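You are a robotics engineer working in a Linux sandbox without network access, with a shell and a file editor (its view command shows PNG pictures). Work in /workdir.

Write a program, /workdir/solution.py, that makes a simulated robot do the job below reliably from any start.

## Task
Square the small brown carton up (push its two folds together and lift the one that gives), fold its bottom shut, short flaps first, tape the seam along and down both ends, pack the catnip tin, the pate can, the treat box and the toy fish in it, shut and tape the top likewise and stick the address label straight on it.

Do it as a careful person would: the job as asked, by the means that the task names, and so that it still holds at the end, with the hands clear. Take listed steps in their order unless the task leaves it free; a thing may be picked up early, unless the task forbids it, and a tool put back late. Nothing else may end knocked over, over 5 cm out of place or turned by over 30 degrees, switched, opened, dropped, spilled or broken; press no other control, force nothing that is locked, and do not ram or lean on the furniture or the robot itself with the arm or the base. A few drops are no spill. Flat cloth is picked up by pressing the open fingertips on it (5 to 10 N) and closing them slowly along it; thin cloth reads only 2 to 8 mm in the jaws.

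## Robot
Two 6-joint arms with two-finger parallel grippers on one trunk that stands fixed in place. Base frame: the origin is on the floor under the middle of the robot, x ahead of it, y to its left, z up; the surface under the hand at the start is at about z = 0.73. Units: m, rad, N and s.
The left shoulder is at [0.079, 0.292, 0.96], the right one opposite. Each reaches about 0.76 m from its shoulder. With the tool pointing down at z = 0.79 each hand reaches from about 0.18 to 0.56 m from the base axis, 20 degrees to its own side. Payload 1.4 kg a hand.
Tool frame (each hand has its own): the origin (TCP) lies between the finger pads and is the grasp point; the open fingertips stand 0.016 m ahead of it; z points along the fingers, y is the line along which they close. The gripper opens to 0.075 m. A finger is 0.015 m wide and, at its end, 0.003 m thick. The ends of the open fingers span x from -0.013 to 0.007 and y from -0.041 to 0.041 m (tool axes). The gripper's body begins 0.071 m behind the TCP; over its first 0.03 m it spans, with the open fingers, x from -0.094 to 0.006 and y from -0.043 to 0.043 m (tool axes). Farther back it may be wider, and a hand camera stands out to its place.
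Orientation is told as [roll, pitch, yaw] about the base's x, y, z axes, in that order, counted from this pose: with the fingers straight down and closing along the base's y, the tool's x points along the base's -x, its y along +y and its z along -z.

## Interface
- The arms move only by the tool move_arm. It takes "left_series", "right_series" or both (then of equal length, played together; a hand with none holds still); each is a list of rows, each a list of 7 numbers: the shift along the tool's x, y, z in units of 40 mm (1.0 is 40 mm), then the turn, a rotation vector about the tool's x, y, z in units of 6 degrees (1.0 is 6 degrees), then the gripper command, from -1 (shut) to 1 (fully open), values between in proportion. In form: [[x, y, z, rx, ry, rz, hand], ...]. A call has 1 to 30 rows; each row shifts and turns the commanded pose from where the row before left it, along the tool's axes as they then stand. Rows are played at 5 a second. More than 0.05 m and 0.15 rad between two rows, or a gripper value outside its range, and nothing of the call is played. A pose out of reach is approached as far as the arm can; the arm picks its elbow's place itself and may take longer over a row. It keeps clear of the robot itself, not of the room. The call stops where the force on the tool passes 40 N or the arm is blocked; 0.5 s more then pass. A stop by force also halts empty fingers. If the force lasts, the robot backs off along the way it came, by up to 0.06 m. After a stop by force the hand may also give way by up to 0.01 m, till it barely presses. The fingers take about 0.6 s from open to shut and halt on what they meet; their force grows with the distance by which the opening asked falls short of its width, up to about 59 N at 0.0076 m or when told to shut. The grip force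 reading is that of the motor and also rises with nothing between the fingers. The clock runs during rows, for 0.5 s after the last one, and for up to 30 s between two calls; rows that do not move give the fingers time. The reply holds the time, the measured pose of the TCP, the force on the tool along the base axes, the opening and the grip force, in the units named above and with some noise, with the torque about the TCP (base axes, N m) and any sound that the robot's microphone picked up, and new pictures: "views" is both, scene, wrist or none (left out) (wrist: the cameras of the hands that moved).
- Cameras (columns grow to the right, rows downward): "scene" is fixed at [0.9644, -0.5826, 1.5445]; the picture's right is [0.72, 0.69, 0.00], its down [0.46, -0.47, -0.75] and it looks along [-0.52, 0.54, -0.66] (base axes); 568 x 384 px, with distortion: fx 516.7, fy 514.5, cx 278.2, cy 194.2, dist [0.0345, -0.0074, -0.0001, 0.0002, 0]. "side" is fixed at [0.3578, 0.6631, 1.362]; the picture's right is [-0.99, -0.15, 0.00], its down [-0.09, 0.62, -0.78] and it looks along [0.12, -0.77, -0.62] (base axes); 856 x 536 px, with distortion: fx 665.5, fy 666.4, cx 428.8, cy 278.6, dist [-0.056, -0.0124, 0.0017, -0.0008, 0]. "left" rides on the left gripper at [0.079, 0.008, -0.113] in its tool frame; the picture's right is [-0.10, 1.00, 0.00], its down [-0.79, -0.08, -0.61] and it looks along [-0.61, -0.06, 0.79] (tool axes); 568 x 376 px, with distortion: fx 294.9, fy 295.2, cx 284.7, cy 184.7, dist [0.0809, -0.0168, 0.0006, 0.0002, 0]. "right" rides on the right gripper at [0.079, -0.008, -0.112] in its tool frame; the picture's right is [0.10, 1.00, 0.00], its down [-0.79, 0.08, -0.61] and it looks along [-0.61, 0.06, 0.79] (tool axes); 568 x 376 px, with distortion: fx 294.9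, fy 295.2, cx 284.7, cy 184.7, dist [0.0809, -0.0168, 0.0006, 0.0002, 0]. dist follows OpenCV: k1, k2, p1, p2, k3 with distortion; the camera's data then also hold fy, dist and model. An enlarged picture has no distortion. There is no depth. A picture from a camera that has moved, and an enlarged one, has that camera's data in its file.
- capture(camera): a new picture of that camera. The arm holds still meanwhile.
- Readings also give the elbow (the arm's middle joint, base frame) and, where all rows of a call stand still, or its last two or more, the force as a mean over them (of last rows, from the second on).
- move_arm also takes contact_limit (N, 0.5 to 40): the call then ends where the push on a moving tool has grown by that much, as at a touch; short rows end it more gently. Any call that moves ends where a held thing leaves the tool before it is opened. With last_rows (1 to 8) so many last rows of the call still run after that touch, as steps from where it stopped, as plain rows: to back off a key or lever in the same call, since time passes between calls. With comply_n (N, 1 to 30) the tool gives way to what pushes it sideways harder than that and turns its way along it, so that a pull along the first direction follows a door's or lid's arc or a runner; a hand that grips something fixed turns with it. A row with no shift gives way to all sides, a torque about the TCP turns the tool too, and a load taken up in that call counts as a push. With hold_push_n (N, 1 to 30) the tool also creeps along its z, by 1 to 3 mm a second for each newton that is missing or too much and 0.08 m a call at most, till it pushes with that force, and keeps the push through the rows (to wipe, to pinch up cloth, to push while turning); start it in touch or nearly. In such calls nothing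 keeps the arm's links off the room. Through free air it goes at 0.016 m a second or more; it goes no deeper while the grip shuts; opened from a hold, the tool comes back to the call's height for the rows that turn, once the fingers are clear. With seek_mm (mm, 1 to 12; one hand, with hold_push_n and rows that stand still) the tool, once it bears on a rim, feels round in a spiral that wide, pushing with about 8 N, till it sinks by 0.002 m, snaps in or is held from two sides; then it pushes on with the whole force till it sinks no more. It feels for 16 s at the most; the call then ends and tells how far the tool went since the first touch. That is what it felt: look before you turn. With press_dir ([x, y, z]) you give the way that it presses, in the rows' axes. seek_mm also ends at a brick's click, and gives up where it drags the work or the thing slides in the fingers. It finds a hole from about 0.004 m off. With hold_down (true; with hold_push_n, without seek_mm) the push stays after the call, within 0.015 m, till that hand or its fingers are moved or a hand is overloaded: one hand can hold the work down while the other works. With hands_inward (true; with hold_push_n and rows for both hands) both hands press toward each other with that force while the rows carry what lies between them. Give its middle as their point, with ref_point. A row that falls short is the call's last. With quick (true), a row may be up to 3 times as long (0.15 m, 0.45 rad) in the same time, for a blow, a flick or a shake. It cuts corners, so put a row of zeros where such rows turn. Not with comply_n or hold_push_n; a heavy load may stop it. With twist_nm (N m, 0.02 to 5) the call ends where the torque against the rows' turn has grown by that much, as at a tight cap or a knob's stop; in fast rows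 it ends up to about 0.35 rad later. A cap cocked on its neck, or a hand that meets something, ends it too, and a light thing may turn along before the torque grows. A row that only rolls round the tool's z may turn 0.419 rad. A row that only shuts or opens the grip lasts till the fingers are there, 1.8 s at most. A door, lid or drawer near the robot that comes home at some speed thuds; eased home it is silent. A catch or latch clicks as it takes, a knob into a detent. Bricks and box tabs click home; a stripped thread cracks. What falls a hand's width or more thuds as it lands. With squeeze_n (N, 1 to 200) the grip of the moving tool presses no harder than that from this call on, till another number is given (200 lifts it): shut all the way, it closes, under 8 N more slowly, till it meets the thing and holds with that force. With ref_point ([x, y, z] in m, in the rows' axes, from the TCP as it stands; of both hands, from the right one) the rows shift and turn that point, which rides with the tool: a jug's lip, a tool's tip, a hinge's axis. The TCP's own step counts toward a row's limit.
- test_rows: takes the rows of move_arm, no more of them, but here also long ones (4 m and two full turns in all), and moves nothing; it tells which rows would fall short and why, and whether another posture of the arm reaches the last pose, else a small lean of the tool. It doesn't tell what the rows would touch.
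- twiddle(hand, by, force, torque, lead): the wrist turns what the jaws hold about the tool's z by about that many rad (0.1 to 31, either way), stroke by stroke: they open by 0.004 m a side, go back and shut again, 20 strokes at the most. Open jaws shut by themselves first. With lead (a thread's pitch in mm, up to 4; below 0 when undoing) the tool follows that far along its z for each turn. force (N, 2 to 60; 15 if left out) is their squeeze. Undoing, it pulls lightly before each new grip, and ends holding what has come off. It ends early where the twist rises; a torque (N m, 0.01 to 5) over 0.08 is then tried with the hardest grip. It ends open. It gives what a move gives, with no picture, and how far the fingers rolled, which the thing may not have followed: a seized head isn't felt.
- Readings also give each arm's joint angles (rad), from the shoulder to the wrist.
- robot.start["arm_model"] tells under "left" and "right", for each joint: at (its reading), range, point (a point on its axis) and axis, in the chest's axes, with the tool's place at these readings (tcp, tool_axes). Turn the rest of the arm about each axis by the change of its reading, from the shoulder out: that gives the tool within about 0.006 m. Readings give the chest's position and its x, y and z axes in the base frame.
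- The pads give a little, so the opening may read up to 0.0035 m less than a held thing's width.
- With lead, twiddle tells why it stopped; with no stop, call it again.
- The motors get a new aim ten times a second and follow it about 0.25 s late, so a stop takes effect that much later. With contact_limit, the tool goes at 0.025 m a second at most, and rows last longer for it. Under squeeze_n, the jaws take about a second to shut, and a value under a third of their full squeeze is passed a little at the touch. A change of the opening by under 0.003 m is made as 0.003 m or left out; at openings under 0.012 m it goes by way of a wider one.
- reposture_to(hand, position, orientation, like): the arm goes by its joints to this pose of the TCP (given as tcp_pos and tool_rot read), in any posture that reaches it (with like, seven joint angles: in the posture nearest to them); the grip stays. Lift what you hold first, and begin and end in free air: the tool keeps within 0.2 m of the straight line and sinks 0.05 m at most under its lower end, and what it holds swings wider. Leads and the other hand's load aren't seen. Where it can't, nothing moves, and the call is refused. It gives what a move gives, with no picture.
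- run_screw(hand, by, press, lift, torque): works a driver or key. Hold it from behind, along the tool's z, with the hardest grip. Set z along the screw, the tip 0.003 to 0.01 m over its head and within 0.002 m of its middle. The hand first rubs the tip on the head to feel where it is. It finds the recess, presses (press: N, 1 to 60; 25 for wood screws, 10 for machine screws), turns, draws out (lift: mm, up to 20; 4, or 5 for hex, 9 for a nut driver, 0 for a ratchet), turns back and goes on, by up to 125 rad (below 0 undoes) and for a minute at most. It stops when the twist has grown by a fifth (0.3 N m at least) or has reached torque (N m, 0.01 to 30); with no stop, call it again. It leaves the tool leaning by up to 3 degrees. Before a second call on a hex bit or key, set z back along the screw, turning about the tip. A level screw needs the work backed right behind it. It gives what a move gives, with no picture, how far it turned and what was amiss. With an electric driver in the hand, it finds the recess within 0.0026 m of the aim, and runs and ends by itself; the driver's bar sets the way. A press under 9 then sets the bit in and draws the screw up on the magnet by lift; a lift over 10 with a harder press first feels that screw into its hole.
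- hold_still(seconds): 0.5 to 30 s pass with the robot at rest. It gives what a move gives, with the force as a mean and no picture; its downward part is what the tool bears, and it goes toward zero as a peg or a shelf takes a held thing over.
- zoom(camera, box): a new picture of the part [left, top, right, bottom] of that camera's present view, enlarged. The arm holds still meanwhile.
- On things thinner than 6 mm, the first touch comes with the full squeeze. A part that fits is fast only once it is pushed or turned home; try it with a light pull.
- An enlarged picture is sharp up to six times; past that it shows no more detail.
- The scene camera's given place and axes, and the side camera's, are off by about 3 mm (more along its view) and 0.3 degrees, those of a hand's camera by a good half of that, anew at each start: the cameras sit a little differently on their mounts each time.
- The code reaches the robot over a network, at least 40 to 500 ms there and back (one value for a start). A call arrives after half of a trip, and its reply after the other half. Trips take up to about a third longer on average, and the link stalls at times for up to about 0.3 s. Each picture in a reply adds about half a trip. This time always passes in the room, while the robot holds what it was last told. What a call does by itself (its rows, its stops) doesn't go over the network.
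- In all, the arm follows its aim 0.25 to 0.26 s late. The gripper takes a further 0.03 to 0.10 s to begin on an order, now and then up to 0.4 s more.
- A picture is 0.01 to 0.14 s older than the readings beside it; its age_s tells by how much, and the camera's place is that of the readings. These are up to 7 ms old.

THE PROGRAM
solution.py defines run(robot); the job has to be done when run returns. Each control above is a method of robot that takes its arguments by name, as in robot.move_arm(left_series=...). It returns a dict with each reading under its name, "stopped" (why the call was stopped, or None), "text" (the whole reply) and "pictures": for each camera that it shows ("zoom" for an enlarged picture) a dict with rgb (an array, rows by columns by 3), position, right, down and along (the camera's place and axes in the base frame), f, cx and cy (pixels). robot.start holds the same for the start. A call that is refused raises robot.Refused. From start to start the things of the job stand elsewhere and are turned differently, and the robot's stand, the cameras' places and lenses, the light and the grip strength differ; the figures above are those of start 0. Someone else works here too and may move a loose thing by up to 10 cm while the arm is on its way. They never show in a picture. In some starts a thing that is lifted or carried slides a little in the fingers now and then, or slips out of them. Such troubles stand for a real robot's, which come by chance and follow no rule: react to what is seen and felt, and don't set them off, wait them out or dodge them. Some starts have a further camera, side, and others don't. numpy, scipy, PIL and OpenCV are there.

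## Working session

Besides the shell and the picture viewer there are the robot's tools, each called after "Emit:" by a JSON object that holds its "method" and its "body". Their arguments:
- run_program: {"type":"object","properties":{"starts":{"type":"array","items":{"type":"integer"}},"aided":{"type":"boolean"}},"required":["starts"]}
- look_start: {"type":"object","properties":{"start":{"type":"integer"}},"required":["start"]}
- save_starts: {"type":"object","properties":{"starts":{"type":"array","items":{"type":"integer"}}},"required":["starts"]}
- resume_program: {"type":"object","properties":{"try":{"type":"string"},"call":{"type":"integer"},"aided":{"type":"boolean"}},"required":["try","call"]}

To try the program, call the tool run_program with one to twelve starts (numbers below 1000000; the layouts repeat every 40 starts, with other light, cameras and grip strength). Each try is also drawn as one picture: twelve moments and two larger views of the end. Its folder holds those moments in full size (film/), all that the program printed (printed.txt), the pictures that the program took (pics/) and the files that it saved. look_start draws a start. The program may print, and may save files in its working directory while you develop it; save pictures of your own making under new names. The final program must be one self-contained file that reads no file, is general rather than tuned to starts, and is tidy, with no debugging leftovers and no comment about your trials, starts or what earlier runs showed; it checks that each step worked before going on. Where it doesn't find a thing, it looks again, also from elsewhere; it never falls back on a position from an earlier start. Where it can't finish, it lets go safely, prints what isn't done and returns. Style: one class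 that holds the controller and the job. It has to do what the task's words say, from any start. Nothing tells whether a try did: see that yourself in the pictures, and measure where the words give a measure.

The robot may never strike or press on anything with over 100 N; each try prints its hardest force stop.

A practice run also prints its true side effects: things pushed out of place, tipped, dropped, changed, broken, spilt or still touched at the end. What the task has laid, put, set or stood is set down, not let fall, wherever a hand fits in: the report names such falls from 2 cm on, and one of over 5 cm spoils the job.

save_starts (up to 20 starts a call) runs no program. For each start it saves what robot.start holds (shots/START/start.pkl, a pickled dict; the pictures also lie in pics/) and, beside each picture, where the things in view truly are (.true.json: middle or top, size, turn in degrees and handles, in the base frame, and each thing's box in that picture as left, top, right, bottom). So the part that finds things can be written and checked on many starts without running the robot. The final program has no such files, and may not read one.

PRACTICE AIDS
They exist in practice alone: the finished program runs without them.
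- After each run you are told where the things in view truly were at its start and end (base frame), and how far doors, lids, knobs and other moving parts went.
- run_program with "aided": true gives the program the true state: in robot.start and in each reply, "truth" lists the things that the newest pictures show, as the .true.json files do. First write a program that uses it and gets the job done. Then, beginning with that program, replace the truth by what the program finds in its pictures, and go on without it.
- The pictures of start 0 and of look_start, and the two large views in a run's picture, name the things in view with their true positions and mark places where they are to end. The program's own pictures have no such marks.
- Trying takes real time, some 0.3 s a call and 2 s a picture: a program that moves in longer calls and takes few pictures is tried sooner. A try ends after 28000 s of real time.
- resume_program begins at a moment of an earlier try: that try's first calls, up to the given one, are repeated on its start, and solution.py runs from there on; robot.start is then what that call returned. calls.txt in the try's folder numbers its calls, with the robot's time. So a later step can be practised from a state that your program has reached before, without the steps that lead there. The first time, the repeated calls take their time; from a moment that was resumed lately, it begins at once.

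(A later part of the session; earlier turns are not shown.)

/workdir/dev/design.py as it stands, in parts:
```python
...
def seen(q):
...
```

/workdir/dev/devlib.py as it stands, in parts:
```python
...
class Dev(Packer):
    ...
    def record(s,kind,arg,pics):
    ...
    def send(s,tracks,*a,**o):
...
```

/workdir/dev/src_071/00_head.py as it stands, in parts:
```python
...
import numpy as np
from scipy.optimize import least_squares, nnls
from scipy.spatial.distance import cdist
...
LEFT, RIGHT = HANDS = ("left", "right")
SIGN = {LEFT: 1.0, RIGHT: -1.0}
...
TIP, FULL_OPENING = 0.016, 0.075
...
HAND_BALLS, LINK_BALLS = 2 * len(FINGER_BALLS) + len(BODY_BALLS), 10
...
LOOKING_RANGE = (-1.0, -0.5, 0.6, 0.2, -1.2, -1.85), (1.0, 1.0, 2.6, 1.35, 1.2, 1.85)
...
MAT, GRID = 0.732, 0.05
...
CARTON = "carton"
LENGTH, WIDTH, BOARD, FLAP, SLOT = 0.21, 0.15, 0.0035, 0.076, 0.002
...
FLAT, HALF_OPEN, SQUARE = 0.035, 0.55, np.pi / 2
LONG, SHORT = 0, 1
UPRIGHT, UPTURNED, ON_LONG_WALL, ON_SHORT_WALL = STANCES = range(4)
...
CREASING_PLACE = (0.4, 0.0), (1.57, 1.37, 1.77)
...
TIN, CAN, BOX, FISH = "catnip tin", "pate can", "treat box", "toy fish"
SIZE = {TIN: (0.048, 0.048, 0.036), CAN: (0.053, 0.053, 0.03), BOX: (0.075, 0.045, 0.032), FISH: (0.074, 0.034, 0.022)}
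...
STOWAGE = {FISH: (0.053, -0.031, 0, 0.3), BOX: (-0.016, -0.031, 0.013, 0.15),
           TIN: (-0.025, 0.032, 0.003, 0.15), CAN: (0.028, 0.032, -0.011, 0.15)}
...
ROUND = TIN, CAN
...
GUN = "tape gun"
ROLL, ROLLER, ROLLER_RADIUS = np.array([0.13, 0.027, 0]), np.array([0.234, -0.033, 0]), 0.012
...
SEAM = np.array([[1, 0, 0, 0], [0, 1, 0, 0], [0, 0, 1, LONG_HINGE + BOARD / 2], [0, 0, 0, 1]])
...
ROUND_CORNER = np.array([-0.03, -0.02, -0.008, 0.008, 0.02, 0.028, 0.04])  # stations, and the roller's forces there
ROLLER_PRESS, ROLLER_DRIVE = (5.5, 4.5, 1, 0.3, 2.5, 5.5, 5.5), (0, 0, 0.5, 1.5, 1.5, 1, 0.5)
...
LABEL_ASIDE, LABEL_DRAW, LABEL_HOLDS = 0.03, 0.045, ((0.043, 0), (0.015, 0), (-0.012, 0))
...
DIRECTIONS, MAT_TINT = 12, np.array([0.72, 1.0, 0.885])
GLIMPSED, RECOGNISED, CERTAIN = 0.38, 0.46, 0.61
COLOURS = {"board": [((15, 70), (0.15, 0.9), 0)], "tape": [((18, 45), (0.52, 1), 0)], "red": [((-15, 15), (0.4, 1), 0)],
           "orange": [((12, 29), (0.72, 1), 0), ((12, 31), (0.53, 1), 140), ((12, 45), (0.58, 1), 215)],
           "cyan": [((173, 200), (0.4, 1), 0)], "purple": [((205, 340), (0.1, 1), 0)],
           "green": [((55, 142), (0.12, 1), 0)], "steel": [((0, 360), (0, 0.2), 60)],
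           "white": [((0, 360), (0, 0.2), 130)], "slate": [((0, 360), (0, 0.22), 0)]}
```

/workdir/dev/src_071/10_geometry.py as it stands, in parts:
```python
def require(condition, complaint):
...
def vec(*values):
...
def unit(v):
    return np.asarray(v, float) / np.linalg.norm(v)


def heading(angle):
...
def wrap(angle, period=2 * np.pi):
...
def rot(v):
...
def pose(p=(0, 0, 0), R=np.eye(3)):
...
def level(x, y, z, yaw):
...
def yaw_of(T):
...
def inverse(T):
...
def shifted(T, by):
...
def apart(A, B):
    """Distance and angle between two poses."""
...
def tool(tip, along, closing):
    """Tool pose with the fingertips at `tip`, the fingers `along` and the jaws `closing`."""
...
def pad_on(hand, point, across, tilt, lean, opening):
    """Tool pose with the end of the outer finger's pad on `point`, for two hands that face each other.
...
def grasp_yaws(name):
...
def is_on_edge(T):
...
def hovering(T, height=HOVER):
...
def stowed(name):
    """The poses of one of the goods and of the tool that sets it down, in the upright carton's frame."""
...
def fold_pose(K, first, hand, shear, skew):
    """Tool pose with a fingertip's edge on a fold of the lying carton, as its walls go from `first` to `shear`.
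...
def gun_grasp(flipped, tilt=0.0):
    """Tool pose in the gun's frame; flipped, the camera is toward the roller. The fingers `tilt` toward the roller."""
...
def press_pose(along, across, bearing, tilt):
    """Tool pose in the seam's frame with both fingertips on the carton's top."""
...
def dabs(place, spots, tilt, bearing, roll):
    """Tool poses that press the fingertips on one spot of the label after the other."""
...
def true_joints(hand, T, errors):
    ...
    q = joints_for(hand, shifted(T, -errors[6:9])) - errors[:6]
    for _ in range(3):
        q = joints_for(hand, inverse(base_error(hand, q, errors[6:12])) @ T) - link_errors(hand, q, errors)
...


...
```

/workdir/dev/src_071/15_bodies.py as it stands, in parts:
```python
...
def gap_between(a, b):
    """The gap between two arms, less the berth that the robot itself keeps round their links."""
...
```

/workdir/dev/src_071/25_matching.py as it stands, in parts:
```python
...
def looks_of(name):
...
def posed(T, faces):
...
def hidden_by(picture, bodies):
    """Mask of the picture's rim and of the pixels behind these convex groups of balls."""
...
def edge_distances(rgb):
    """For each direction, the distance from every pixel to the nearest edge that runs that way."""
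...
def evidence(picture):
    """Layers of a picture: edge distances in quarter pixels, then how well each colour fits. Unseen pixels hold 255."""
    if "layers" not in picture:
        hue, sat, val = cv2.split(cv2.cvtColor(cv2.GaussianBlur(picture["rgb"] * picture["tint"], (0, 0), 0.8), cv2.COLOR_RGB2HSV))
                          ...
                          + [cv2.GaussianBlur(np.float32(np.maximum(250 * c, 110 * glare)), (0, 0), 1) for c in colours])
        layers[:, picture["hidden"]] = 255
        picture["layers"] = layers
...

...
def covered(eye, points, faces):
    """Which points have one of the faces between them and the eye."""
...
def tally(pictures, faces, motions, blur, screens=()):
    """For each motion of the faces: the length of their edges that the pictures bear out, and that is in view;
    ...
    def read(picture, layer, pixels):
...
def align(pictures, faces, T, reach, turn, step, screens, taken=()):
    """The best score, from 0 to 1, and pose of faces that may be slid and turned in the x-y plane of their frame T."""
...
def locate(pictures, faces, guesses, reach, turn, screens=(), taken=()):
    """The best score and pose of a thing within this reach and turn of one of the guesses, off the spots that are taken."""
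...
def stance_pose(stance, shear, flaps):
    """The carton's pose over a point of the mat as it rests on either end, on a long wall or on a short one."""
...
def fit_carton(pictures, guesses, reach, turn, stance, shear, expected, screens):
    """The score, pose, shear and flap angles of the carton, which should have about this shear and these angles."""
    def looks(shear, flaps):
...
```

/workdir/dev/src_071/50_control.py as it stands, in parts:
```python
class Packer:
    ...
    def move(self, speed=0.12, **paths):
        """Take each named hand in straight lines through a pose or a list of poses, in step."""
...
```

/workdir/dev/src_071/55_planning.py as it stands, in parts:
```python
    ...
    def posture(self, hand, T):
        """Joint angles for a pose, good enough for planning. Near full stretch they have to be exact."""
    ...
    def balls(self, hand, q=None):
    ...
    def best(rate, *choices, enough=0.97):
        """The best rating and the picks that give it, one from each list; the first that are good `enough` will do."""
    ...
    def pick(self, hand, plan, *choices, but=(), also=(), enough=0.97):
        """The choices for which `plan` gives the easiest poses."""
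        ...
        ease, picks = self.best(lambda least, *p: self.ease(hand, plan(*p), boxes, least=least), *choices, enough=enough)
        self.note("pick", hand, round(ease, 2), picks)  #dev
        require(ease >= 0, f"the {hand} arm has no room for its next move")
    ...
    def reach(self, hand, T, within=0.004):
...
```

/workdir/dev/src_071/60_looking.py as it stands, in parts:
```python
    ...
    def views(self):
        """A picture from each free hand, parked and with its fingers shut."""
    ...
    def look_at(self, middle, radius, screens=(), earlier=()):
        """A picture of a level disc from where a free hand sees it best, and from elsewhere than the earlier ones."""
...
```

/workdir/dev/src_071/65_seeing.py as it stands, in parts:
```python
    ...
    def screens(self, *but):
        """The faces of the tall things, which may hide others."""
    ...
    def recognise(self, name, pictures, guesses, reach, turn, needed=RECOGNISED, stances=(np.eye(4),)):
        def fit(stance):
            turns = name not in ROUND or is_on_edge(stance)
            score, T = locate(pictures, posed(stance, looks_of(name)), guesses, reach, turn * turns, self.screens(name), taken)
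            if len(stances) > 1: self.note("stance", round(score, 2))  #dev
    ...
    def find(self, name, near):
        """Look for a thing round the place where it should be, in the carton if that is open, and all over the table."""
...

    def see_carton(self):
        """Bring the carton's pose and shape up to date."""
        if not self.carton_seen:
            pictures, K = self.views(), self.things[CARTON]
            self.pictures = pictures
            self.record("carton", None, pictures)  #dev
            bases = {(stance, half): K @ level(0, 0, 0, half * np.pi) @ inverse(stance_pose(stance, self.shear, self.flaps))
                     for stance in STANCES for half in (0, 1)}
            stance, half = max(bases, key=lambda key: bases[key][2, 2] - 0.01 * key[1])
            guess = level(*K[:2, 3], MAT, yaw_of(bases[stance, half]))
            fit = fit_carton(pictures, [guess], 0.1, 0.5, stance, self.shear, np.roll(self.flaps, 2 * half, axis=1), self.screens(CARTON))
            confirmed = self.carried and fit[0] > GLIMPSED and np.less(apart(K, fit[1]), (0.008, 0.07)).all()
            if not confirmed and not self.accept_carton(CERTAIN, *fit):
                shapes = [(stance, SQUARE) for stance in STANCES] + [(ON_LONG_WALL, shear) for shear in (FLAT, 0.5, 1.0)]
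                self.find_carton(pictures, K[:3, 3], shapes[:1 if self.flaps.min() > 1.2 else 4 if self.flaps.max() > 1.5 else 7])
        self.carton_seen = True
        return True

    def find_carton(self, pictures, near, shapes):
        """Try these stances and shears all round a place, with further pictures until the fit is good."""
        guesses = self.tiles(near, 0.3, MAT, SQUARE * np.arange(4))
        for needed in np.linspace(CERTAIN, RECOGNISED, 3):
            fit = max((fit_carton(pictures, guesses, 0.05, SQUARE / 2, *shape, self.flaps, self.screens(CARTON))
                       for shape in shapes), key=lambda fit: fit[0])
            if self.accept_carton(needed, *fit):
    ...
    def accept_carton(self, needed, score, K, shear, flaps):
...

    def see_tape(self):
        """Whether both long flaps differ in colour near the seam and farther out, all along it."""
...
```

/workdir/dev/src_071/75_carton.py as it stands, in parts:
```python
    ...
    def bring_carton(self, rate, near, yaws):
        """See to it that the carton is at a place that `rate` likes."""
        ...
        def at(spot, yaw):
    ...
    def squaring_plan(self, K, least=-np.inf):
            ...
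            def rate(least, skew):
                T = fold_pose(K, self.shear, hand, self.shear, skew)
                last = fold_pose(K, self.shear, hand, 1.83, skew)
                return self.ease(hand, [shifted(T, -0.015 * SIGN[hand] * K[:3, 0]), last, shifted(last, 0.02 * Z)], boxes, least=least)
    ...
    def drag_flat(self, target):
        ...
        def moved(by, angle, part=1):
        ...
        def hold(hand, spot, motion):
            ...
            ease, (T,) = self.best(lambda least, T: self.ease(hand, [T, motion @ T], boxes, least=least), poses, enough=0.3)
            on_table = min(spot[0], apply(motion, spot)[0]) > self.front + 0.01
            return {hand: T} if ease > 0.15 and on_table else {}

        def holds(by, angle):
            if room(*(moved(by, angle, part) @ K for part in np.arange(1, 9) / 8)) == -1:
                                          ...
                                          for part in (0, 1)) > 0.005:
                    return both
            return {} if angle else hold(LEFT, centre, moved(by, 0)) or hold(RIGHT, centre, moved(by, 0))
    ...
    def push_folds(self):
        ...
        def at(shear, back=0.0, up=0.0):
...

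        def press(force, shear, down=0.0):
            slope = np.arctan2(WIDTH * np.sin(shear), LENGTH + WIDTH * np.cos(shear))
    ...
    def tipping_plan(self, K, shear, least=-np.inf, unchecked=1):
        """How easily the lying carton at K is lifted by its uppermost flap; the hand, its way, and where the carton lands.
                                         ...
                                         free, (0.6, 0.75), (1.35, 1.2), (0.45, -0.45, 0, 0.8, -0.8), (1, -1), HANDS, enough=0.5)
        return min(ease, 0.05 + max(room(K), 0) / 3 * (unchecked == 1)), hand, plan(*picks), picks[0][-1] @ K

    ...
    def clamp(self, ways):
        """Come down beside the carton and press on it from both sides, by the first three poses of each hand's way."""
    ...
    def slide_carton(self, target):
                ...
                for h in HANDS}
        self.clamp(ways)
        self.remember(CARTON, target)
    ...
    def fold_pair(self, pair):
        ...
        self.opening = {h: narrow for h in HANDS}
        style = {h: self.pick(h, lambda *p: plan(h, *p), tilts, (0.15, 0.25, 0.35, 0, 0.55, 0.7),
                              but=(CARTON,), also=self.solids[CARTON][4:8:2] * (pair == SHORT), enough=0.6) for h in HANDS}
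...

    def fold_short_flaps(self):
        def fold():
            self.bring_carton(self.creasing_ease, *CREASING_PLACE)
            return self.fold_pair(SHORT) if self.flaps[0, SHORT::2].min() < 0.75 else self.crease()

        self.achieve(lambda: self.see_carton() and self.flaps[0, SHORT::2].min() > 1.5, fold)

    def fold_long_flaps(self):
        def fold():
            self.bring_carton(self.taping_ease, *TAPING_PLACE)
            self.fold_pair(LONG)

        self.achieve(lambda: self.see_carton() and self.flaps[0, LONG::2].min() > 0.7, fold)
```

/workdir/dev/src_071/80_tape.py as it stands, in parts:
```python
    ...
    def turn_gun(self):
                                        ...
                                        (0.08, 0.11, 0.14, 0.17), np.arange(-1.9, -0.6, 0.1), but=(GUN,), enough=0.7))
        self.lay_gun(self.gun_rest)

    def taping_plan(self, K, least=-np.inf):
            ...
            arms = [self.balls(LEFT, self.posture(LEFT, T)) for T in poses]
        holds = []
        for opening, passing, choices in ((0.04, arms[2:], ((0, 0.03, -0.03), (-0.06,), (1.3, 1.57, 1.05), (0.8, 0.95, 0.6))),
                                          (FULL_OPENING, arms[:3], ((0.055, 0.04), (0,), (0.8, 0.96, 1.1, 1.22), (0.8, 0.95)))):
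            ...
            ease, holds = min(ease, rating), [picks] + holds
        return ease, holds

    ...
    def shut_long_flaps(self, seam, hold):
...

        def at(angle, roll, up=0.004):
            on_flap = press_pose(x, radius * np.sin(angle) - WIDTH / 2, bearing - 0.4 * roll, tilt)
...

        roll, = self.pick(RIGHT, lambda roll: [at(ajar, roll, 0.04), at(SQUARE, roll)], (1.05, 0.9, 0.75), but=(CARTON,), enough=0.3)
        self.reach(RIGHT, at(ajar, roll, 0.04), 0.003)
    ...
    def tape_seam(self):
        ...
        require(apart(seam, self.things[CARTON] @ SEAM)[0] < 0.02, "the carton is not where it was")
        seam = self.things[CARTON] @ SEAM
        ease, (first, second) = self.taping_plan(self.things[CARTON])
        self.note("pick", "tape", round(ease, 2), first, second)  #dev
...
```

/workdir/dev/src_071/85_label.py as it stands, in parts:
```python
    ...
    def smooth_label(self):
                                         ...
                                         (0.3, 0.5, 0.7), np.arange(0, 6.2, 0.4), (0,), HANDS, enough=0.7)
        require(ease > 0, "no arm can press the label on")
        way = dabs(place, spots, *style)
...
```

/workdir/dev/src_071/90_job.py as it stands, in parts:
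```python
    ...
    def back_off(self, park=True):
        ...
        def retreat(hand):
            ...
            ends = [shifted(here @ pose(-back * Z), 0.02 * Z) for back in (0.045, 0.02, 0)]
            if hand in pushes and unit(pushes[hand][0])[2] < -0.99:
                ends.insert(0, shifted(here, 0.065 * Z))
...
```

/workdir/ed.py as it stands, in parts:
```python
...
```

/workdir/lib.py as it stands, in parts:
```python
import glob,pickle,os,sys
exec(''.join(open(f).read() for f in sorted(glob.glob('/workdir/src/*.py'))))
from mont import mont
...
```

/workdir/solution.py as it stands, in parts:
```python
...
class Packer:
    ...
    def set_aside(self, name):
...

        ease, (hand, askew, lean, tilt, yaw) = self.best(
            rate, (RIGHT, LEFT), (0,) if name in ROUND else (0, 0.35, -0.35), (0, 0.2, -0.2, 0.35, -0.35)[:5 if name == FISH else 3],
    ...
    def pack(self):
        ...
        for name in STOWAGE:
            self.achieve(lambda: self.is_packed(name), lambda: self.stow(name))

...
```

```bash
cd /workdir && cat > /tmp/e.py <<'E'
from ed import *
sub('90',"if hand in pushes and unit(pushes[hand][0])[2] < -0.99:","if hand in pushes and pushes[hand][0][2] < -0.99 * norm(pushes[hand][0]):")
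cut('80','        def at(angle, roll, up=0.004):','        def press(force','''        def at(angle, roll, up, swivel):
            on_flap = press_pose(x, radius * np.sin(angle) - WIDTH / 2, bearing - swivel * roll, tilt)
            return seam @ shifted(on_flap, (radius * np.cos(angle) + up) * Z) @ level(0, 0, 0, roll) @ pose(-pivot)

        def plan(swivel):
            stages = (ajar, 1.05), ((ajar + SQUARE) / 2, 1.05), *((SQUARE, roll) for roll in (1.05, 0.6, 0.25, 0))
            return [at(ajar, 1.05, 0.04, swivel), *(at(*stage, 0.004, swivel) for stage in stages)]

''')
cut('80','        roll, = self.pick(RIGHT','        for _ in range(3):','''        above, *way = plan(*self.pick(RIGHT, plan, (0.4, 0.6, 0.8), but=(CARTON, *SIZE), enough=0.3))
        self.reach(RIGHT, above, 0.003)
        self.move(0.08, right=way[0])
        press(2, 1, way[1])
        press(5, 1, *way[2:4])
        press(8, 0.4, way[4])
        press(11, 0.1, way[5])
        press(14, 0, shifted(way[5], -0.004 * Z))
''')
cut('75','    def fold_short_flaps(self):','    def fold_long_flaps','''    def fold_short_flaps(self):
        """Fold and crease the short flaps. If the goods keep one from going all the way, a little less will do."""
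        def are_down(angle):
            return self.see_carton() and self.flaps[0, SHORT::2].min() > angle

        def fold():
            self.bring_carton(self.creasing_ease, *CREASING_PLACE)
            return self.crease() if are_down(0.75) else self.fold_pair(SHORT)

        with contextlib.suppress(RuntimeError):
            self.achieve(lambda: are_down(1.5), fold, tries=4)
        self.achieve(lambda: are_down(1.3), fold, tries=3)

''')
sub('65','    def see_tape(self):','''    def see_packed(self, name):
        """Whether one of the goods lies in the carton. If it should but is not seen there, it is looked for."""
        self.see_carton()
        T = self.things[name]
        if self.is_packed(name) and locate(self.pictures, looks_of(name), [T], 0.02, 0.25, self.screens())[0] < 0.3:
            self.find(name, T[:3, 3])
        return self.is_packed(name)

    def see_tape(self):''')
sub('70',"self.achieve(lambda: self.is_packed(name), lambda","self.achieve(lambda: self.see_packed(name), lambda")
import glob
for f in glob.glob('/workdir/src/*.py'):
    s=open(f).read().replace('np.linalg.norm','norm'); open(f,'w').write(s)
sub('00','from scipy.optimize','from numpy.linalg import norm\nfrom scipy.optimize')
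E
./r /tmp/e.py; grep -n '\bnorm\b *[=,]' src/*.py | grep -v "map(norm" | head; grep -n -E '.{121,}' src/*.py | grep -v '#dev$'
```

```text
src/00_head.py:112:    GUN: [((0.005, 0, 0), (0.065, 0.011, 0.015)), (ROLL, (0.053, 0.053, 0.029)), ((0.218, -0.015, 0), (0.033, 0.03, 0.029))],
src/10_geometry.py:138:    return pose((0.05 if flipped else 0.026 + 0.045 * tilt, 0, -0.009), rot(-tilt * Y) @ DOWN @ rot(flipped * np.pi * Z))
src/25_matching.py:7:    return np.array([vec(x, y, z) + (half_length, half_width, 0) * heading(a) for a in np.arange(count) * 2 * np.pi / count])
src/25_matching.py:38:    return [(np.array([(0, 0.21, 0), (0, -0.21, 0), (0.135, -0.21, 0.27), (0.135, 0.21, 0.27)]), "white", (1, 0.5, 0, 0.5))]
src/25_matching.py:93:        hue, sat, val = cv2.split(cv2.cvtColor(cv2.GaussianBlur(picture["rgb"] * picture["tint"], (0, 0), 0.8), cv2.COLOR_RGB2HSV))
src/25_matching.py:94:        colours = [np.any([(abs(wrap(hue - sum(hues) / 2, 360)) <= np.ptp(hues) / 2) & (pale <= sat) & (sat <= deep) & (val >= least)
src/25_matching.py:98:                          + [cv2.GaussianBlur(np.float32(np.maximum(250 * c, 110 * glare)), (0, 0), 1) for c in colours])
src/25_matching.py:131:    return pieces[:, :3] + steps[:, None] * pieces[:, 3:6], pieces[:, 3:6], pieces[:, 6], pieces[:, 7:10], pieces[:, 10].astype(int)
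src/25_matching.py:162:        gaps = read(picture, np.round(np.arctan2(ways[..., 1], ways[..., 0]) * DIRECTIONS / np.pi).astype(int) % DIRECTIONS, pixels)
src/25_matching.py:173:    shifts, turns = (np.linspace(-span, span, 1 + 2 * int(np.ceil(span / size))) for span, size in ((reach, step), (turn, step / radius)))
src/25_matching.py:177:    found, length, fitting, area = tally(pictures, posed(T, faces), T @ poses @ inverse(T), 0.6 * step + 0.0003, screens)
src/25_matching.py:196:    """The best score and pose of a thing within this reach and turn of one of the guesses, off the spots that are taken."""
src/25_matching.py:226:        _, T, shear = max(((*align(pictures, looks(angle, flaps), T, 0.16 * step, step / 2, 0.04 * step, screens), angle)
src/50_control.py:101:            return self.send({h: [*track[index:], track[-1]] for h, track in tracks.items()}, again - 1, **options) or stop
src/55_planning.py:63:        ease, picks = self.best(lambda least, *p: self.ease(hand, plan(*p), boxes, least=least), *choices, enough=enough)
src/55_planning.py:70:        legs = [np.linspace(a, b, 1 + int(abs(b - a) @ JOINT_REACH / 0.015), endpoint=False) for a, b in zip(stops, stops[1:])]
src/60_looking.py:9:        picture["hidden"] = hidden_by(picture, [own[:18:2], own[1:18:2], own[12:29], *np.split(other, (HAND_BALLS, -LINK_BALLS, -2))])
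src/60_looking.py:35:                worth *= np.mean(seen & ~covered(eye, points, screens) if worth * seen.mean() ** 2 > least else seen) ** 2
src/60_looking.py:38:        _, (hand, q) = self.best(rate, free, np.random.default_rng(len(earlier)).uniform(*LOOKING_RANGE, (3000, 6)), enough=np.inf)
src/65_seeing.py:28:            score, T = locate(pictures, posed(stance, looks_of(name)), guesses, reach, turn * turns, self.screens(name), taken)
src/65_seeing.py:68:        """Look for a thing round the place where it should be, in the carton if that is open, and all over the table."""
src/65_seeing.py:70:        table = [(vec(self.front + 0.2, self.side - aside, MAT), 0.12, RECOGNISED) for aside in (0.65, 0.9, 1.15, 0.4, 0.15)]
src/65_seeing.py:85:            bases = {(stance, half): K @ level(0, 0, 0, half * np.pi) @ inverse(stance_pose(stance, self.shear, self.flaps))
src/65_seeing.py:89:            fit = fit_carton(pictures, [guess], 0.1, 0.5, stance, self.shear, np.roll(self.flaps, 2 * half, axis=1), self.screens(CARTON))
src/65_seeing.py:92:                shapes = [(stance, SQUARE) for stance in STANCES] + [(ON_LONG_WALL, shear) for shear in (FLAT, 0.5, 1.0)]
src/65_seeing.py:93:                self.find_carton(pictures, K[:3, 3], shapes[:1 if self.flaps.min() > 1.2 else 4 if self.flaps.max() > 1.5 else 7])
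src/65_seeing.py:105:            self.pictures = pictures = [*pictures, self.look_at(fit[1][:3, 3] if fit[0] > 0.4 else near, 0.2, earlier=pictures)]
src/70_goods.py:72:        ease, (grasp,) = self.best(lambda least, G: self.ease(RIGHT, hovering(T @ G), boxes, least=least), grasps, enough=0.7)
src/70_goods.py:92:            rate, (RIGHT, LEFT), (0,) if name in ROUND else (0, 0.35, -0.35), (0, 0.2, -0.2, 0.35, -0.35)[:5 if name == FISH else 3],
src/70_goods.py:131:                                         (0, 0.25), (0, 0.4, -0.4, 0.9, -0.9), (1, -1), (1, -1), (RIGHT, LEFT), enough=0.5)
src/70_goods.py:195:        return self.ease(RIGHT, [T for name in STOWAGE for T in hovering(K @ stowed(name)[1])], self.boxes(CARTON, *SIZE), least=least)
src/75_carton.py:59:            return angle < 0.3 and K[0, 3] > self.front + 0.05 and (rating(K) > min(top, 0.8) / 2 or distance + angle / 5 < 0.012)
src/75_carton.py:78:                return self.ease(hand, [shifted(T, -0.015 * SIGN[hand] * K[:3, 0]), last, shifted(last, 0.02 * Z)], boxes, least=least)
src/75_carton.py:107:            poses = [tool(np.r_[spot[:2], MAT + 0.01], tilt * outward - Z, np.cross(Z, outward)) for tilt in (0, 0.25, 0.5)]
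src/75_carton.py:108:            ease, (T,) = self.best(lambda least, T: self.ease(hand, [T, motion @ T], boxes, least=least), poses, enough=0.3)
src/75_carton.py:119:                if len(both) == 2 and min(gap_between(*(self.balls(h, self.posture(h, moved(by, angle, part) @ T)) for h, T in both.items()))
src/75_carton.py:213:        """How easily the lying carton at K is lifted by its uppermost flap; the hand, its way, and where the carton lands.
src/75_carton.py:230:            way = [M @ hinge @ pose(R=rot((angle - np.clip(angle + 0.3, first, last)) * X)) @ grasp for M, angle in zip(motion, angles)]
src/75_carton.py:236:        free = list(itertools.islice((motion for motion in every if room(*(M @ K for M in motion[unchecked:])) > 1.2), 0, 25, 8))
src/75_carton.py:241:        ease, (*picks, hand) = self.best(lambda floor, *p: self.ease(p[-1], plan(*p[:-1]), boxes, idle[p[-1]], max(least, floor)),
src/75_carton.py:242:                                         free, (0.6, 0.75), (1.35, 1.2), (0.45, -0.45, 0, 0.8, -0.8), (1, -1), HANDS, enough=0.5)
src/75_carton.py:299:        ways = {h: plan(h, *self.pick(h, lambda *p: plan(h, *p), (0.75, 0.85), (0.2, 0.5, 0, -0.2), but=moved, enough=0.5))
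src/75_carton.py:315:        stages = [(0, 0, 0.045, 0.015), (0, 0, 0, 0.01), *((upright * part, 0.6 * part, 0, 0) for part in np.arange(6) / 5),
src/75_carton.py:337:            return ease if ease <= least else min(ease, self.tipping_plan(motion(spot, SQUARE, 1, 0) @ K, SQUARE, least)[0])
src/75_carton.py:377:            return [way[0] @ pose(-0.05 * Z), way[0], *(shifted(T, 0.006 * Z) for T in way), way[-1], way[-1] @ pose(-0.05 * Z)]
src/75_carton.py:407:        """How easily a hand straddles its flap of a pair and takes it through these angles, and its poses from above on."""
src/75_carton.py:409:        flaps = [carton_panels(K, self.shear, np.full((2, 4), angle))[4 + index][0] for angle in (self.flaps[0, index], *angles)]
src/75_carton.py:442:        """Fold two opposite flaps in, each with the outer finger of open jaws, and hold them till their creases have set.
src/75_carton.py:456:            return pad_on(hand, point, across, np.interp(a, (-0.6, 0, 0.5, 1.3), (0.7, 0.35, 0.35, tilt)), lean, self.opening[hand])
src/75_carton.py:474:                    self.push[hand] = -min(3.5 + step, 7 if angle[hand] > 0.7 else 12) * normal(hand, angle[hand] + 0.15), pad(hand)
src/75_carton.py:493:            return [above(hand, angle[hand], *style), at(hand, end, *style, 0.012)] + astride(hand, *style)[2:] * (hand == first)
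src/75_carton.py:499:                              but=(CARTON,), also=self.solids[CARTON][4:8:2] * (pair == SHORT), enough=0.6) for h in HANDS}
src/75_carton.py:521:        self.move(0.06, **{h: held[h][1::-1] if h in held else [at(h, 0.7, *style[h]), above(h, 0.4, *style[h])] for h in HANDS})
src/75_carton.py:558:        return min(self.ease(h, [self.crease_pose(K, h, 0.04, up) for up in (0.05, -0.022)], boxes, least=least) for h in HANDS)
src/80_tape.py:38:        self.gun_rest = rest(*self.pick(LEFT, lambda *p: [T for flipped in (False, True) for T in hovering(rest(*p) @ gun_grasp(flipped))],
src/80_tape.py:52:        for opening, passing, choices in ((0.04, arms[2:], ((0, 0.03, -0.03), (-0.06,), (1.3, 1.57, 1.05), (0.8, 0.95, 0.6))),
src/80_tape.py:53:                                          (FULL_OPENING, arms[:3], ((0.055, 0.04), (0,), (0.8, 0.96, 1.1, 1.22), (0.8, 0.95)))):
src/80_tape.py:55:            rating, picks = self.best(lambda least, *p: self.ease(RIGHT, hovering(seam @ press_pose(*p), 0.02), boxes, passing, least),
src/80_tape.py:64:        """Press the far long flap down with one fingertip, and roll the hand about that till the near one is shut too."""
src/80_tape.py:119:            press, drive = np.interp(past, ROUND_CORNER, ROLLER_PRESS).min(), np.interp(past[0], ROUND_CORNER, ROLLER_DRIVE)
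src/85_label.py:7:        places = [self.things[CARTON] @ SEAM @ level(0, side * LABEL_ASIDE, 0, yaw) for side in (-1, 1) for yaw in (0, np.pi)]
src/85_label.py:18:                lambda low, *p: self.ease(helper, dabs(places[index], LABEL_HOLDS[::2], *p)[::3], boxes, arms, max(floor, low)),
src/85_label.py:69:        arc = [shifted(laid, 0.1 * place[:3, :3] @ vec(1 - np.cos(slope), 0, np.sin(slope))) for slope in np.linspace(pitch + 0.15, 0, 5)]
src/85_label.py:92:        ease, (*style, hand) = self.best(lambda least, *p: self.ease(p[-1], dabs(place, spots, *p[:-1])[::3], boxes, least=least),
```

```bash
cd /workdir && sed -n 134,139p src/10_geometry.py; sed -n 150,200p dev/devlib.py; cat > /tmp/e.py <<'E'
from ed import *
sub('00','''(ROLL, (0.053, 0.053, 0.029)), ((0.218''','''(ROLL, (0.053, 0.053, 0.029)),
          ((0.218''')
sub('10','''    return pose((0.05 if flipped else 0.026 + 0.045 * tilt, 0, -0.009), rot(''','''    along = 0.05 if flipped else 0.026 + 0.045 * tilt
    return pose((along, 0, -0.009), rot(''')
sub('25','''    return np.array([vec(x, y, z) + (half_length, half_width, 0) * heading(a) for a in np.arange(count) * 2 * np.pi / count])''',
'''    angles = np.arange(count) * 2 * np.pi / count
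    return np.array([vec(x, y, z) + (half_length, half_width, 0) * heading(angle) for angle in angles])''')
sub('25','''    return [(np.array([(0, 0.21, 0), (0, -0.21, 0), (0.135, -0.21, 0.27), (0.135, 0.21, 0.27)]), "white", (1, 0.5, 0, 0.5))]''',
'''    card = np.array([(0, 0.21, 0), (0, -0.21, 0), (0.135, -0.21, 0.27), (0.135, 0.21, 0.27)])
    return [(card, "white", (1, 0.5, 0, 0.5))]''')
cut('25','    if "layers" not in picture:','        layers[:, picture','''    def fits(hues, saturations, least):
        in_hue = abs(wrap(hue - sum(hues) / 2, 360)) <= np.ptp(hues) / 2
        return in_hue & (saturations[0] <= saturation) & (saturation <= saturations[1]) & (value >= least)

    if "layers" not in picture:
        balanced = cv2.GaussianBlur(picture["rgb"] * picture["tint"], (0, 0), 0.8)
        hue, saturation, value = cv2.split(cv2.cvtColor(balanced, cv2.COLOR_RGB2HSV))
        glare = 110 * (picture["rgb"].max(2) > 248)
        colours = [np.max([glare] + [250 * fits(*shade) for shade in shades], axis=0) for shades in COLOURS.values()]
        layers = np.uint8([np.minimum(4 * distance, 250) for distance in edge_distances(picture["rgb"])]
                          + [cv2.GaussianBlur(np.float32(colour), (0, 0), 1) for colour in colours])
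''')
sub('25','''    return pieces[:, :3] + steps[:, None] * pieces[:, 3:6], pieces[:, 3:6], pieces[:, 6], pieces[:, 7:10], pieces[:, 10].astype(int)''',
'''    runs = pieces[:, 3:6]
    return pieces[:, :3] + steps[:, None] * runs, runs, pieces[:, 6], pieces[:, 7:10], pieces[:, 10].astype(int)''')
sub('25','''        gaps = read(picture, np.round(np.arctan2(ways[..., 1], ways[..., 0]) * DIRECTIONS / np.pi).astype(int) % DIRECTIONS, pixels)''',
'''        directions = np.round(np.arctan2(ways[..., 1], ways[..., 0]) * DIRECTIONS / np.pi).astype(int)
        gaps = read(picture, directions % DIRECTIONS, pixels)''')
sub('25',''' for span, size in ((reach, step)''','''
                     for span, size in ((reach, step)''')
sub('25','''    found, length, fitting, area = tally(pictures, posed(T, faces), T @ poses @ inverse(T), 0.6''','''    motions = T @ poses @ inverse(T)
    found, length, fitting, area = tally(pictures, posed(T, faces), motions, 0.6''')
sub('25','within this reach and turn of one of the guesses, off','within this reach and turn of a guess, off')
sub('25','''        _, T, shear = max(((*align(pictures, looks(angle, flaps), T, 0.16 * step, step / 2, 0.04 * step, screens), angle)
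                           for angle in np.maximum(shears, FLAT)), key=lambda fit: fit[0])''',
'''        fits = [(*align(pictures, looks(angle, flaps), T, 0.16 * step, step / 2, 0.04 * step, screens), angle)
                for angle in np.maximum(shears, FLAT)]
        _, T, shear = max(fits, key=lambda fit: fit[0])''')
sub('50','''            return self.send({h: [*track[index:], track[-1]] for h, track in tracks.items()}, again - 1, **options) or stop''',
'''            rest = {h: [*track[index:], track[-1]] for h, track in tracks.items()}
            return self.send(rest, again - 1, **options) or stop''')
sub('55','''least=least), *choices, enough=enough)''','''least=least),
                                *choices, enough=enough)''')
sub('55','''endpoint=False) for a, b''','''endpoint=False)
                for a, b''')
sub('60','''        picture["hidden"] = hidden_by(picture, [own[:18:2], own[1:18:2], own[12:29], *np.split(other, (HAND_BALLS, -LINK_BALLS, -2))])''',
'''        fingers, body, limbs = (own[:18:2], own[1:18:2]), own[12:29], np.split(other, (HAND_BALLS, -LINK_BALLS, -2))
        picture["hidden"] = hidden_by(picture, [*fingers, body, *limbs])''')
sub('60','''                worth *= np.mean(seen & ~covered(eye, points, screens) if worth * seen.mean() ** 2 > least else seen) ** 2''',
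'''                if worth * seen.mean() ** 2 > least:
                    seen &= ~covered(eye, points, screens)
                worth *= seen.mean() ** 2''')
sub('60','''        _, (hand, q) = self.best(rate, free, np.random.default_rng(len(earlier)).uniform(*LOOKING_RANGE, (3000, 6)), enough=np.inf)''',
'''        postures = np.random.default_rng(len(earlier)).uniform(*LOOKING_RANGE, (3000, 6))
        _, (hand, q) = self.best(rate, free, postures, enough=np.inf)''')
sub('65','''            turns = name not in ROUND or is_on_edge(stance)
            score, T = locate(pictures, posed(stance, looks_of(name)), guesses,''','''            faces, turns = posed(stance, looks_of(name)), name not in ROUND or is_on_edge(stance)
            score, T = locate(pictures, faces, guesses,''')
sub('65','Look for a thing round the place where it should be, in','Look for a thing near where it should be, in')
sub('65','''0.12, RECOGNISED) for aside''','''0.12, RECOGNISED)
                 for aside''')
cut('65','    def see_carton(self):','    def find_carton','''    def see_carton(self):
        """Bring the carton's pose and shape up to date."""
        if not self.carton_seen:
            self.pictures = self.views()
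            self.record("carton", None, self.pictures)  #dev
            if not self.follow_carton(self.things[CARTON]):
                shapes = [(stance, SQUARE) for stance in STANCES] + [(ON_LONG_WALL, shear) for shear in (FLAT, 0.5, 1)]
                possible = 1 if self.flaps.min() > 1.2 else len(STANCES) if self.flaps.max() > 1.5 else len(shapes)
                self.find_carton(self.pictures, self.things[CARTON][:3, 3], shapes[:possible])
        self.carton_seen = True
        return True

    def follow_carton(self, K):
        """Whether the newest pictures show the carton near K."""
        def base(stance, half):
            return K @ level(0, 0, 0, half * np.pi) @ inverse(stance_pose(stance, self.shear, self.flaps))

        stance, half = max(itertools.product(STANCES, (0, 1)), key=lambda key: base(*key)[2, 2] - 0.01 * key[1])
        guess, flaps = level(*K[:2, 3], MAT, yaw_of(base(stance, half))), np.roll(self.flaps, 2 * half, axis=1)
        fit = fit_carton(self.pictures, [guess], 0.1, 0.5, stance, self.shear, flaps, self.screens(CARTON))
        unmoved = self.carried and fit[0] > GLIMPSED and np.less(apart(K, fit[1]), (0.008, 0.07)).all()
        return unmoved or self.accept_carton(CERTAIN, *fit)

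''')
sub('65','''            self.pictures = pictures = [*pictures, self.look_at(fit[1][:3, 3] if fit[0] > 0.4 else near, 0.2, earlier=pictures)]''',
'''            likeliest = fit[1][:3, 3] if fit[0] > 0.4 else near
            self.pictures = pictures = [*pictures, self.look_at(likeliest, 0.2, earlier=pictures)]''')
sub('70','''        ease, (grasp,) = self.best(lambda least, G: self.ease(RIGHT, hovering(T @ G), boxes, least=least), grasps, enough=0.7)''',
'''        ease, (grasp,) = self.best(lambda least, grasp: self.ease(RIGHT, hovering(T @ grasp), boxes, least=least),
                                   grasps, enough=0.7)''')
cut('70','        ease, (hand, askew, lean, tilt, yaw) = self.best(','        self.note','''        askews = (0,) if name in ROUND else (0, 0.35, -0.35)
        leans = (0, 0.2, -0.2) + (0.35, -0.35) * (name == FISH)
        tilts = 0, -0.2, 0.2, -0.4, -0.55, -0.7, -0.8, -0.88
        ease, (hand, askew, lean, tilt, yaw) = self.best(rate, (RIGHT, LEFT), askews, leans, tilts, grasp_yaws(name),
                                                         enough=0.88)
''')
sub('70','''        return self.ease(RIGHT, [T for name in STOWAGE for T in hovering(K @ stowed(name)[1])], self.boxes''','''        poses = [T for name in STOWAGE for T in hovering(K @ stowed(name)[1])]
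        return self.ease(RIGHT, poses, self.boxes''')
sub('75','''            return angle < 0.3 and K[0, 3] > self.front + 0.05 and (rating(K) > min(top, 0.8) / 2 or distance + angle / 5 < 0.012)''',
'''            will_do = rating(K) > min(top, 0.8) / 2 or distance + angle / 5 < 0.012
            return will_do and angle < 0.3 and K[0, 3] > self.front + 0.05''')
sub('75','''                T = fold_pose(K, self.shear, hand, self.shear, skew)
''','''                first = shifted(fold_pose(K, self.shear, hand, self.shear, skew), -0.015 * SIGN[hand] * K[:3, 0])
''')
sub('75','[shifted(T, -0.015 * SIGN[hand] * K[:3, 0]), last,','[first, last,')
cut('75','            poses = [tool(np.r_[spot[:2], MAT + 0.01]','            on_table','''            tip = np.r_[spot[:2], MAT + 0.01]
            poses = [tool(tip, tilt * outward - Z, np.cross(Z, outward)) for tilt in (0, 0.25, 0.5)]
            ease, (T,) = self.best(lambda least, T: self.ease(hand, [T, motion @ T], boxes, least=least),
                                   poses, enough=0.3)
''')
sub('75','''        def holds(by, angle):''','''        def berth(both, motion):
            return gap_between(*(self.balls(h, self.posture(h, motion @ T)) for h, T in both.items()))

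        def holds(by, angle):''')
cut('75','                if len(both) == 2 and min(gap_between','                    return both','''                if len(both) == 2 and min(berth(both, moved(by, angle, part)) for part in (0, 1)) > 0.005:
''')
sub('75','its uppermost flap; the hand, its way, and where the carton lands.','its uppermost flap; the hand, its way, and the landing pose.')
sub('75','''@ grasp for M, angle in zip(motion, angles)]''','''@ grasp
                   for M, angle in zip(motion, angles)]''')
sub('75','''        free = list(itertools.islice((motion for motion in every if room(*(M @ K for M in motion[unchecked:])) > 1.2), 0, 25, 8))''',
'''        roomy = (motion for motion in every if room(*(M @ K for M in motion[unchecked:])) > 1.2)
        free = list(itertools.islice(roomy, 0, 25, 8))''')
cut('75','        ease, (*picks, hand) = self.best(lambda floor, *p: self.ease(p[-1], plan(*p[:-1]), boxes, idle','        return min(ease, 0.05','''        ease, (*picks, hand) = self.best(
            lambda floor, *p: self.ease(p[-1], plan(*p[:-1]), boxes, idle[p[-1]], max(least, floor)),
            free, (0.6, 0.75), (1.35, 1.2), (0.45, -0.45, 0, 0.8, -0.8), (1, -1), HANDS, enough=0.5)
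''')
cut('75','        ways = {h: plan(h, *self.pick(h, lambda *p: plan(h, *p), (0.75, 0.85)','        self.clamp(ways)','''        styles = (0.75, 0.85), (0.2, 0.5, 0, -0.2)
        ways = {h: plan(h, *self.pick(h, lambda *p: plan(h, *p), *styles, but=moved, enough=0.5)) for h in HANDS}
''')
sub('75','''(0, 0, 0, 0.01), *((upright * part''','''(0, 0, 0, 0.01),
                  *((upright * part''')
sub('75','''            return ease if ease <= least else min(ease, self.tipping_plan(motion(spot, SQUARE, 1, 0) @ K, SQUARE, least)[0])''',
'''            lying = motion(spot, SQUARE, 1, 0) @ K
            return ease if ease <= least else min(ease, self.tipping_plan(lying, SQUARE, least)[0])''')
sub('75','''            return [way[0] @ pose(-0.05 * Z), way[0], *(shifted(T, 0.006 * Z) for T in way), way[-1],''','''            lifted = [shifted(T, 0.006 * Z) for T in way]
            return [way[0] @ pose(-0.05 * Z), way[0], *lifted, way[-1],''')
sub('75','How easily a hand straddles its flap of a pair and takes it through these angles, and its poses from above on.','How easily a hand straddles its flap and takes it through these angles, and its poses from above on.')
sub('75','''[4 + index][0] for angle in (self''','''[4 + index][0]
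                 for angle in (self''')
sub('75','with the outer finger of open jaws, and hold them till their creases have set.','with the outer finger of open jaws, and let their creases set.')
sub('75','''            return pad_on(hand, point, across, np.interp(a, (-0.6, 0, 0.5, 1.3), (0.7, 0.35, 0.35, tilt)), lean,''','''            slant = np.interp(a, (-0.6, 0, 0.5, 1.3), (0.7, 0.35, 0.35, tilt))
            return pad_on(hand, point, across, slant, lean,''')
sub('75','''                    self.push[hand] = -min(3.5 + step, 7 if angle[hand] > 0.7 else 12) * normal''','''                    strength = min(3.5 + step, 7 if angle[hand] > 0.7 else 12)
                    self.push[hand] = -strength * normal''')
sub('75','''            return [above(hand, angle[hand], *style), at(hand, end, *style, 0.012)] + astride(hand, *style)[2:] * (hand == first)''',
'''            holding = astride(hand, *style)[2:] if hand == first else []
            return [above(hand, angle[hand], *style), at(hand, end, *style, 0.012), *holding]''')
sub('75','''        style = {h: self.pick(h, lambda *p: plan(h, *p), tilts,''','''        long_flaps = self.solids[CARTON][4:8:2] if pair == SHORT else []
        style = {h: self.pick(h, lambda *p: plan(h, *p), tilts,''')
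sub('75','also=self.solids[CARTON][4:8:2] * (pair == SHORT)','also=long_flaps')
sub('75','''        self.move(0.06, **{h: held[h][1::-1] if h in held else [at(h, 0.7, *style[h]), above(h, 0.4, *style[h])] for h in HANDS})''',
'''        self.move(0.06, **{h: held[h][1::-1] if h in held else [at(h, 0.7, *style[h]), above(h, 0.4, *style[h])]
                           for h in HANDS})''')
cut('80','        self.gun_rest = rest(*self.pick','        self.lay_gun(self.gun_rest)','''        def plan(*place):
            return [T for flipped in (False, True) for T in hovering(rest(*place) @ gun_grasp(flipped))]

        places = (0.08, 0.11, 0.14, 0.17), np.arange(-1.9, -0.6, 0.1)
        self.gun_rest = rest(*self.pick(LEFT, plan, *places, but=(GUN,), enough=0.7))
''')
cut('80','        holds = []\n','        return ease, holds','''        on_seam = FULL_OPENING, arms[:3], ((0.055, 0.04), (0,), (0.8, 0.96, 1.1, 1.22), (0.8, 0.95))
        beside_it = 0.04, arms[2:], ((0, 0.03, -0.03), (-0.06,), (1.3, 1.57, 1.05), (0.8, 0.95, 0.6))
        holds = []
        for self.opening[RIGHT], passing, choices in (on_seam, beside_it):
            rating, picks = self.best(
                lambda floor, *p: self.ease(RIGHT, hovering(seam @ press_pose(*p), 0.02), boxes, passing, floor),
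                *choices, enough=0.8)
            ease, holds = min(ease, rating), holds + [picks]
''')
sub('80','''        for self.opening[RIGHT], passing, choices in (on_seam, beside_it):
''','''        for opening, passing, choices in (on_seam, beside_it):
            self.opening[RIGHT] = opening
''')
sub('80','''        above, *way = plan(*self.pick(RIGHT''','''        self.opening[RIGHT] = FULL_OPENING
        above, *way = plan(*self.pick(RIGHT''')
sub('80','Press the far long flap down with one fingertip, and roll the hand about that till the near one is shut too.','Press one long flap down with one fingertip, and roll the hand about that till the other is shut too.')
sub('80','''            press, drive = np.interp(past, ROUND_CORNER, ROLLER_PRESS).min(), np.interp(past[0], ROUND_CORNER, ROLLER_DRIVE)''',
'''            press = np.interp(past, ROUND_CORNER, ROLLER_PRESS).min()
            drive = np.interp(past[0], ROUND_CORNER, ROLLER_DRIVE)''')
sub('85','''        places = [self.things[CARTON] @ SEAM @ level(''','''        seam = self.things[CARTON] @ SEAM
        places = [seam @ level(''')
sub('85','''dabs(places[index], LABEL_HOLDS[::2], *p)[::3], boxes, arms, max(floor, low)),''','''dabs(places[index], LABEL_HOLDS[::2], *p)[::3], boxes, arms,
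                                          max(floor, low)),''')
sub('85',''' for slope in np.linspace''','''
               for slope in np.linspace''')
cut('85','        ease, (*style, hand) = self.best(lambda least, *p: self.ease(p[-1], dabs(place, spots','        require(ease > 0, "no arm can press','''        ease, (*style, hand) = self.best(
            lambda least, *p: self.ease(p[-1], dabs(place, spots, *p[:-1])[::3], boxes, least=least),
            (0.3, 0.5, 0.7), np.arange(0, 6.2, 0.4), (0,), HANDS, enough=0.7)
''')
E
./r /tmp/e.py; grep -n -E '.{121,}' src/*.py | grep -v '#dev$'
```

```text
def gun_grasp(flipped, tilt=0.0):
    """Tool pose in the gun's frame; flipped, the camera is toward the roller. The fingers `tilt` toward the roller."""
    return pose((0.05 if flipped else 0.026 + 0.045 * tilt, 0, -0.009), rot(-tilt * Y) @ DOWN @ rot(flipped * np.pi * Z))

        s.carton_seen=True
    def park(s,*hands):
        if MOCK or 'truth' not in s.robot.start: return Dev.park(s,*hands)
        for h in hands:
            if not MOCK and 'truth' in s.robot.start and CARTON in s.things and np.linalg.norm(s.aim(h)[:3,3]-s.things[CARTON][:3,3])<.33 and s.step>1:
                s.touched=s.robot.n-4; s.robot.capture(camera='scene')
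            Dev.park(s,h)
    def survey(s):
        s.end='bottom'; s.off=np.zeros(3)
        if MOCK:
            s.turn_joints(left=PARKED,right=PARKED*MIRROR[RIGHT]); s.opening={h:0. for h in HANDS}; s.lens={h:s.look(h) for h in HANDS}; n=0; L=s.robot.start['layout']; s.front,s.side=L['front'],L['side']; s.remember(CARD,L['card']); s.solids['table']=[(pose((s.front+.415,s.side-.725,MAT-.02)),vec(.44,.735,.02))]
        else: n=s.attempt(Dev.survey)
        if n is None: return
        if not MOCK: s.off=np.median([s.things[k][:3,3]-s.robot.truth[k]['centre'] for k in SIZE if k in s.things],0)*(1,1,0); s.note('offset',s.off,s.grid_shift)
        for name in (FEEDER,GUN,*SIZE): s.check(name,n)
        s.gun_home=s.things[GUN]; s.check_carton(n)
    def see(s,name,hand): s.check(name,s.attempt(Dev.see,name,hand))
    def find(s,name,near):
        if s.gun_home is None: return Dev.find(s,name,near)
        s.check(name,s.attempt(Dev.find,name,near))
    def see_carton(s):
        if not s.carton_seen:
            if MOCK: s.park(*[h for h in HANDS if h not in s.carried])
            s.check_carton(s.attempt(Dev.see_carton))
        s.carton_seen=True; return True
    def gun_slide(s): return 0 if MOCK else Dev.gun_slide(s)
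    def see_tape(s):
        return MOCK or Dev.see_tape(s) or 'truth' in s.robot.start and s.robot.truth['small brown carton front %s flap'%s.end]['now']>85 and not s.note('BAD tape')
    def label_waits(s): return not s.label_laid if MOCK else Dev.label_waits(s)
    def see_label(s):
        if MOCK: s.see_carton(); return s.things[LABEL][2,3]>.82
        return Dev.see_label(s)
src/70_goods.py:134:                                         (0, 0.25), (0, 0.4, -0.4, 0.9, -0.9), (1, -1), (1, -1), (RIGHT, LEFT), enough=0.5)
src/75_carton.py:575:        return min(self.ease(h, [self.crease_pose(K, h, 0.04, up) for up in (0.05, -0.022)], boxes, least=least) for h in HANDS)
```

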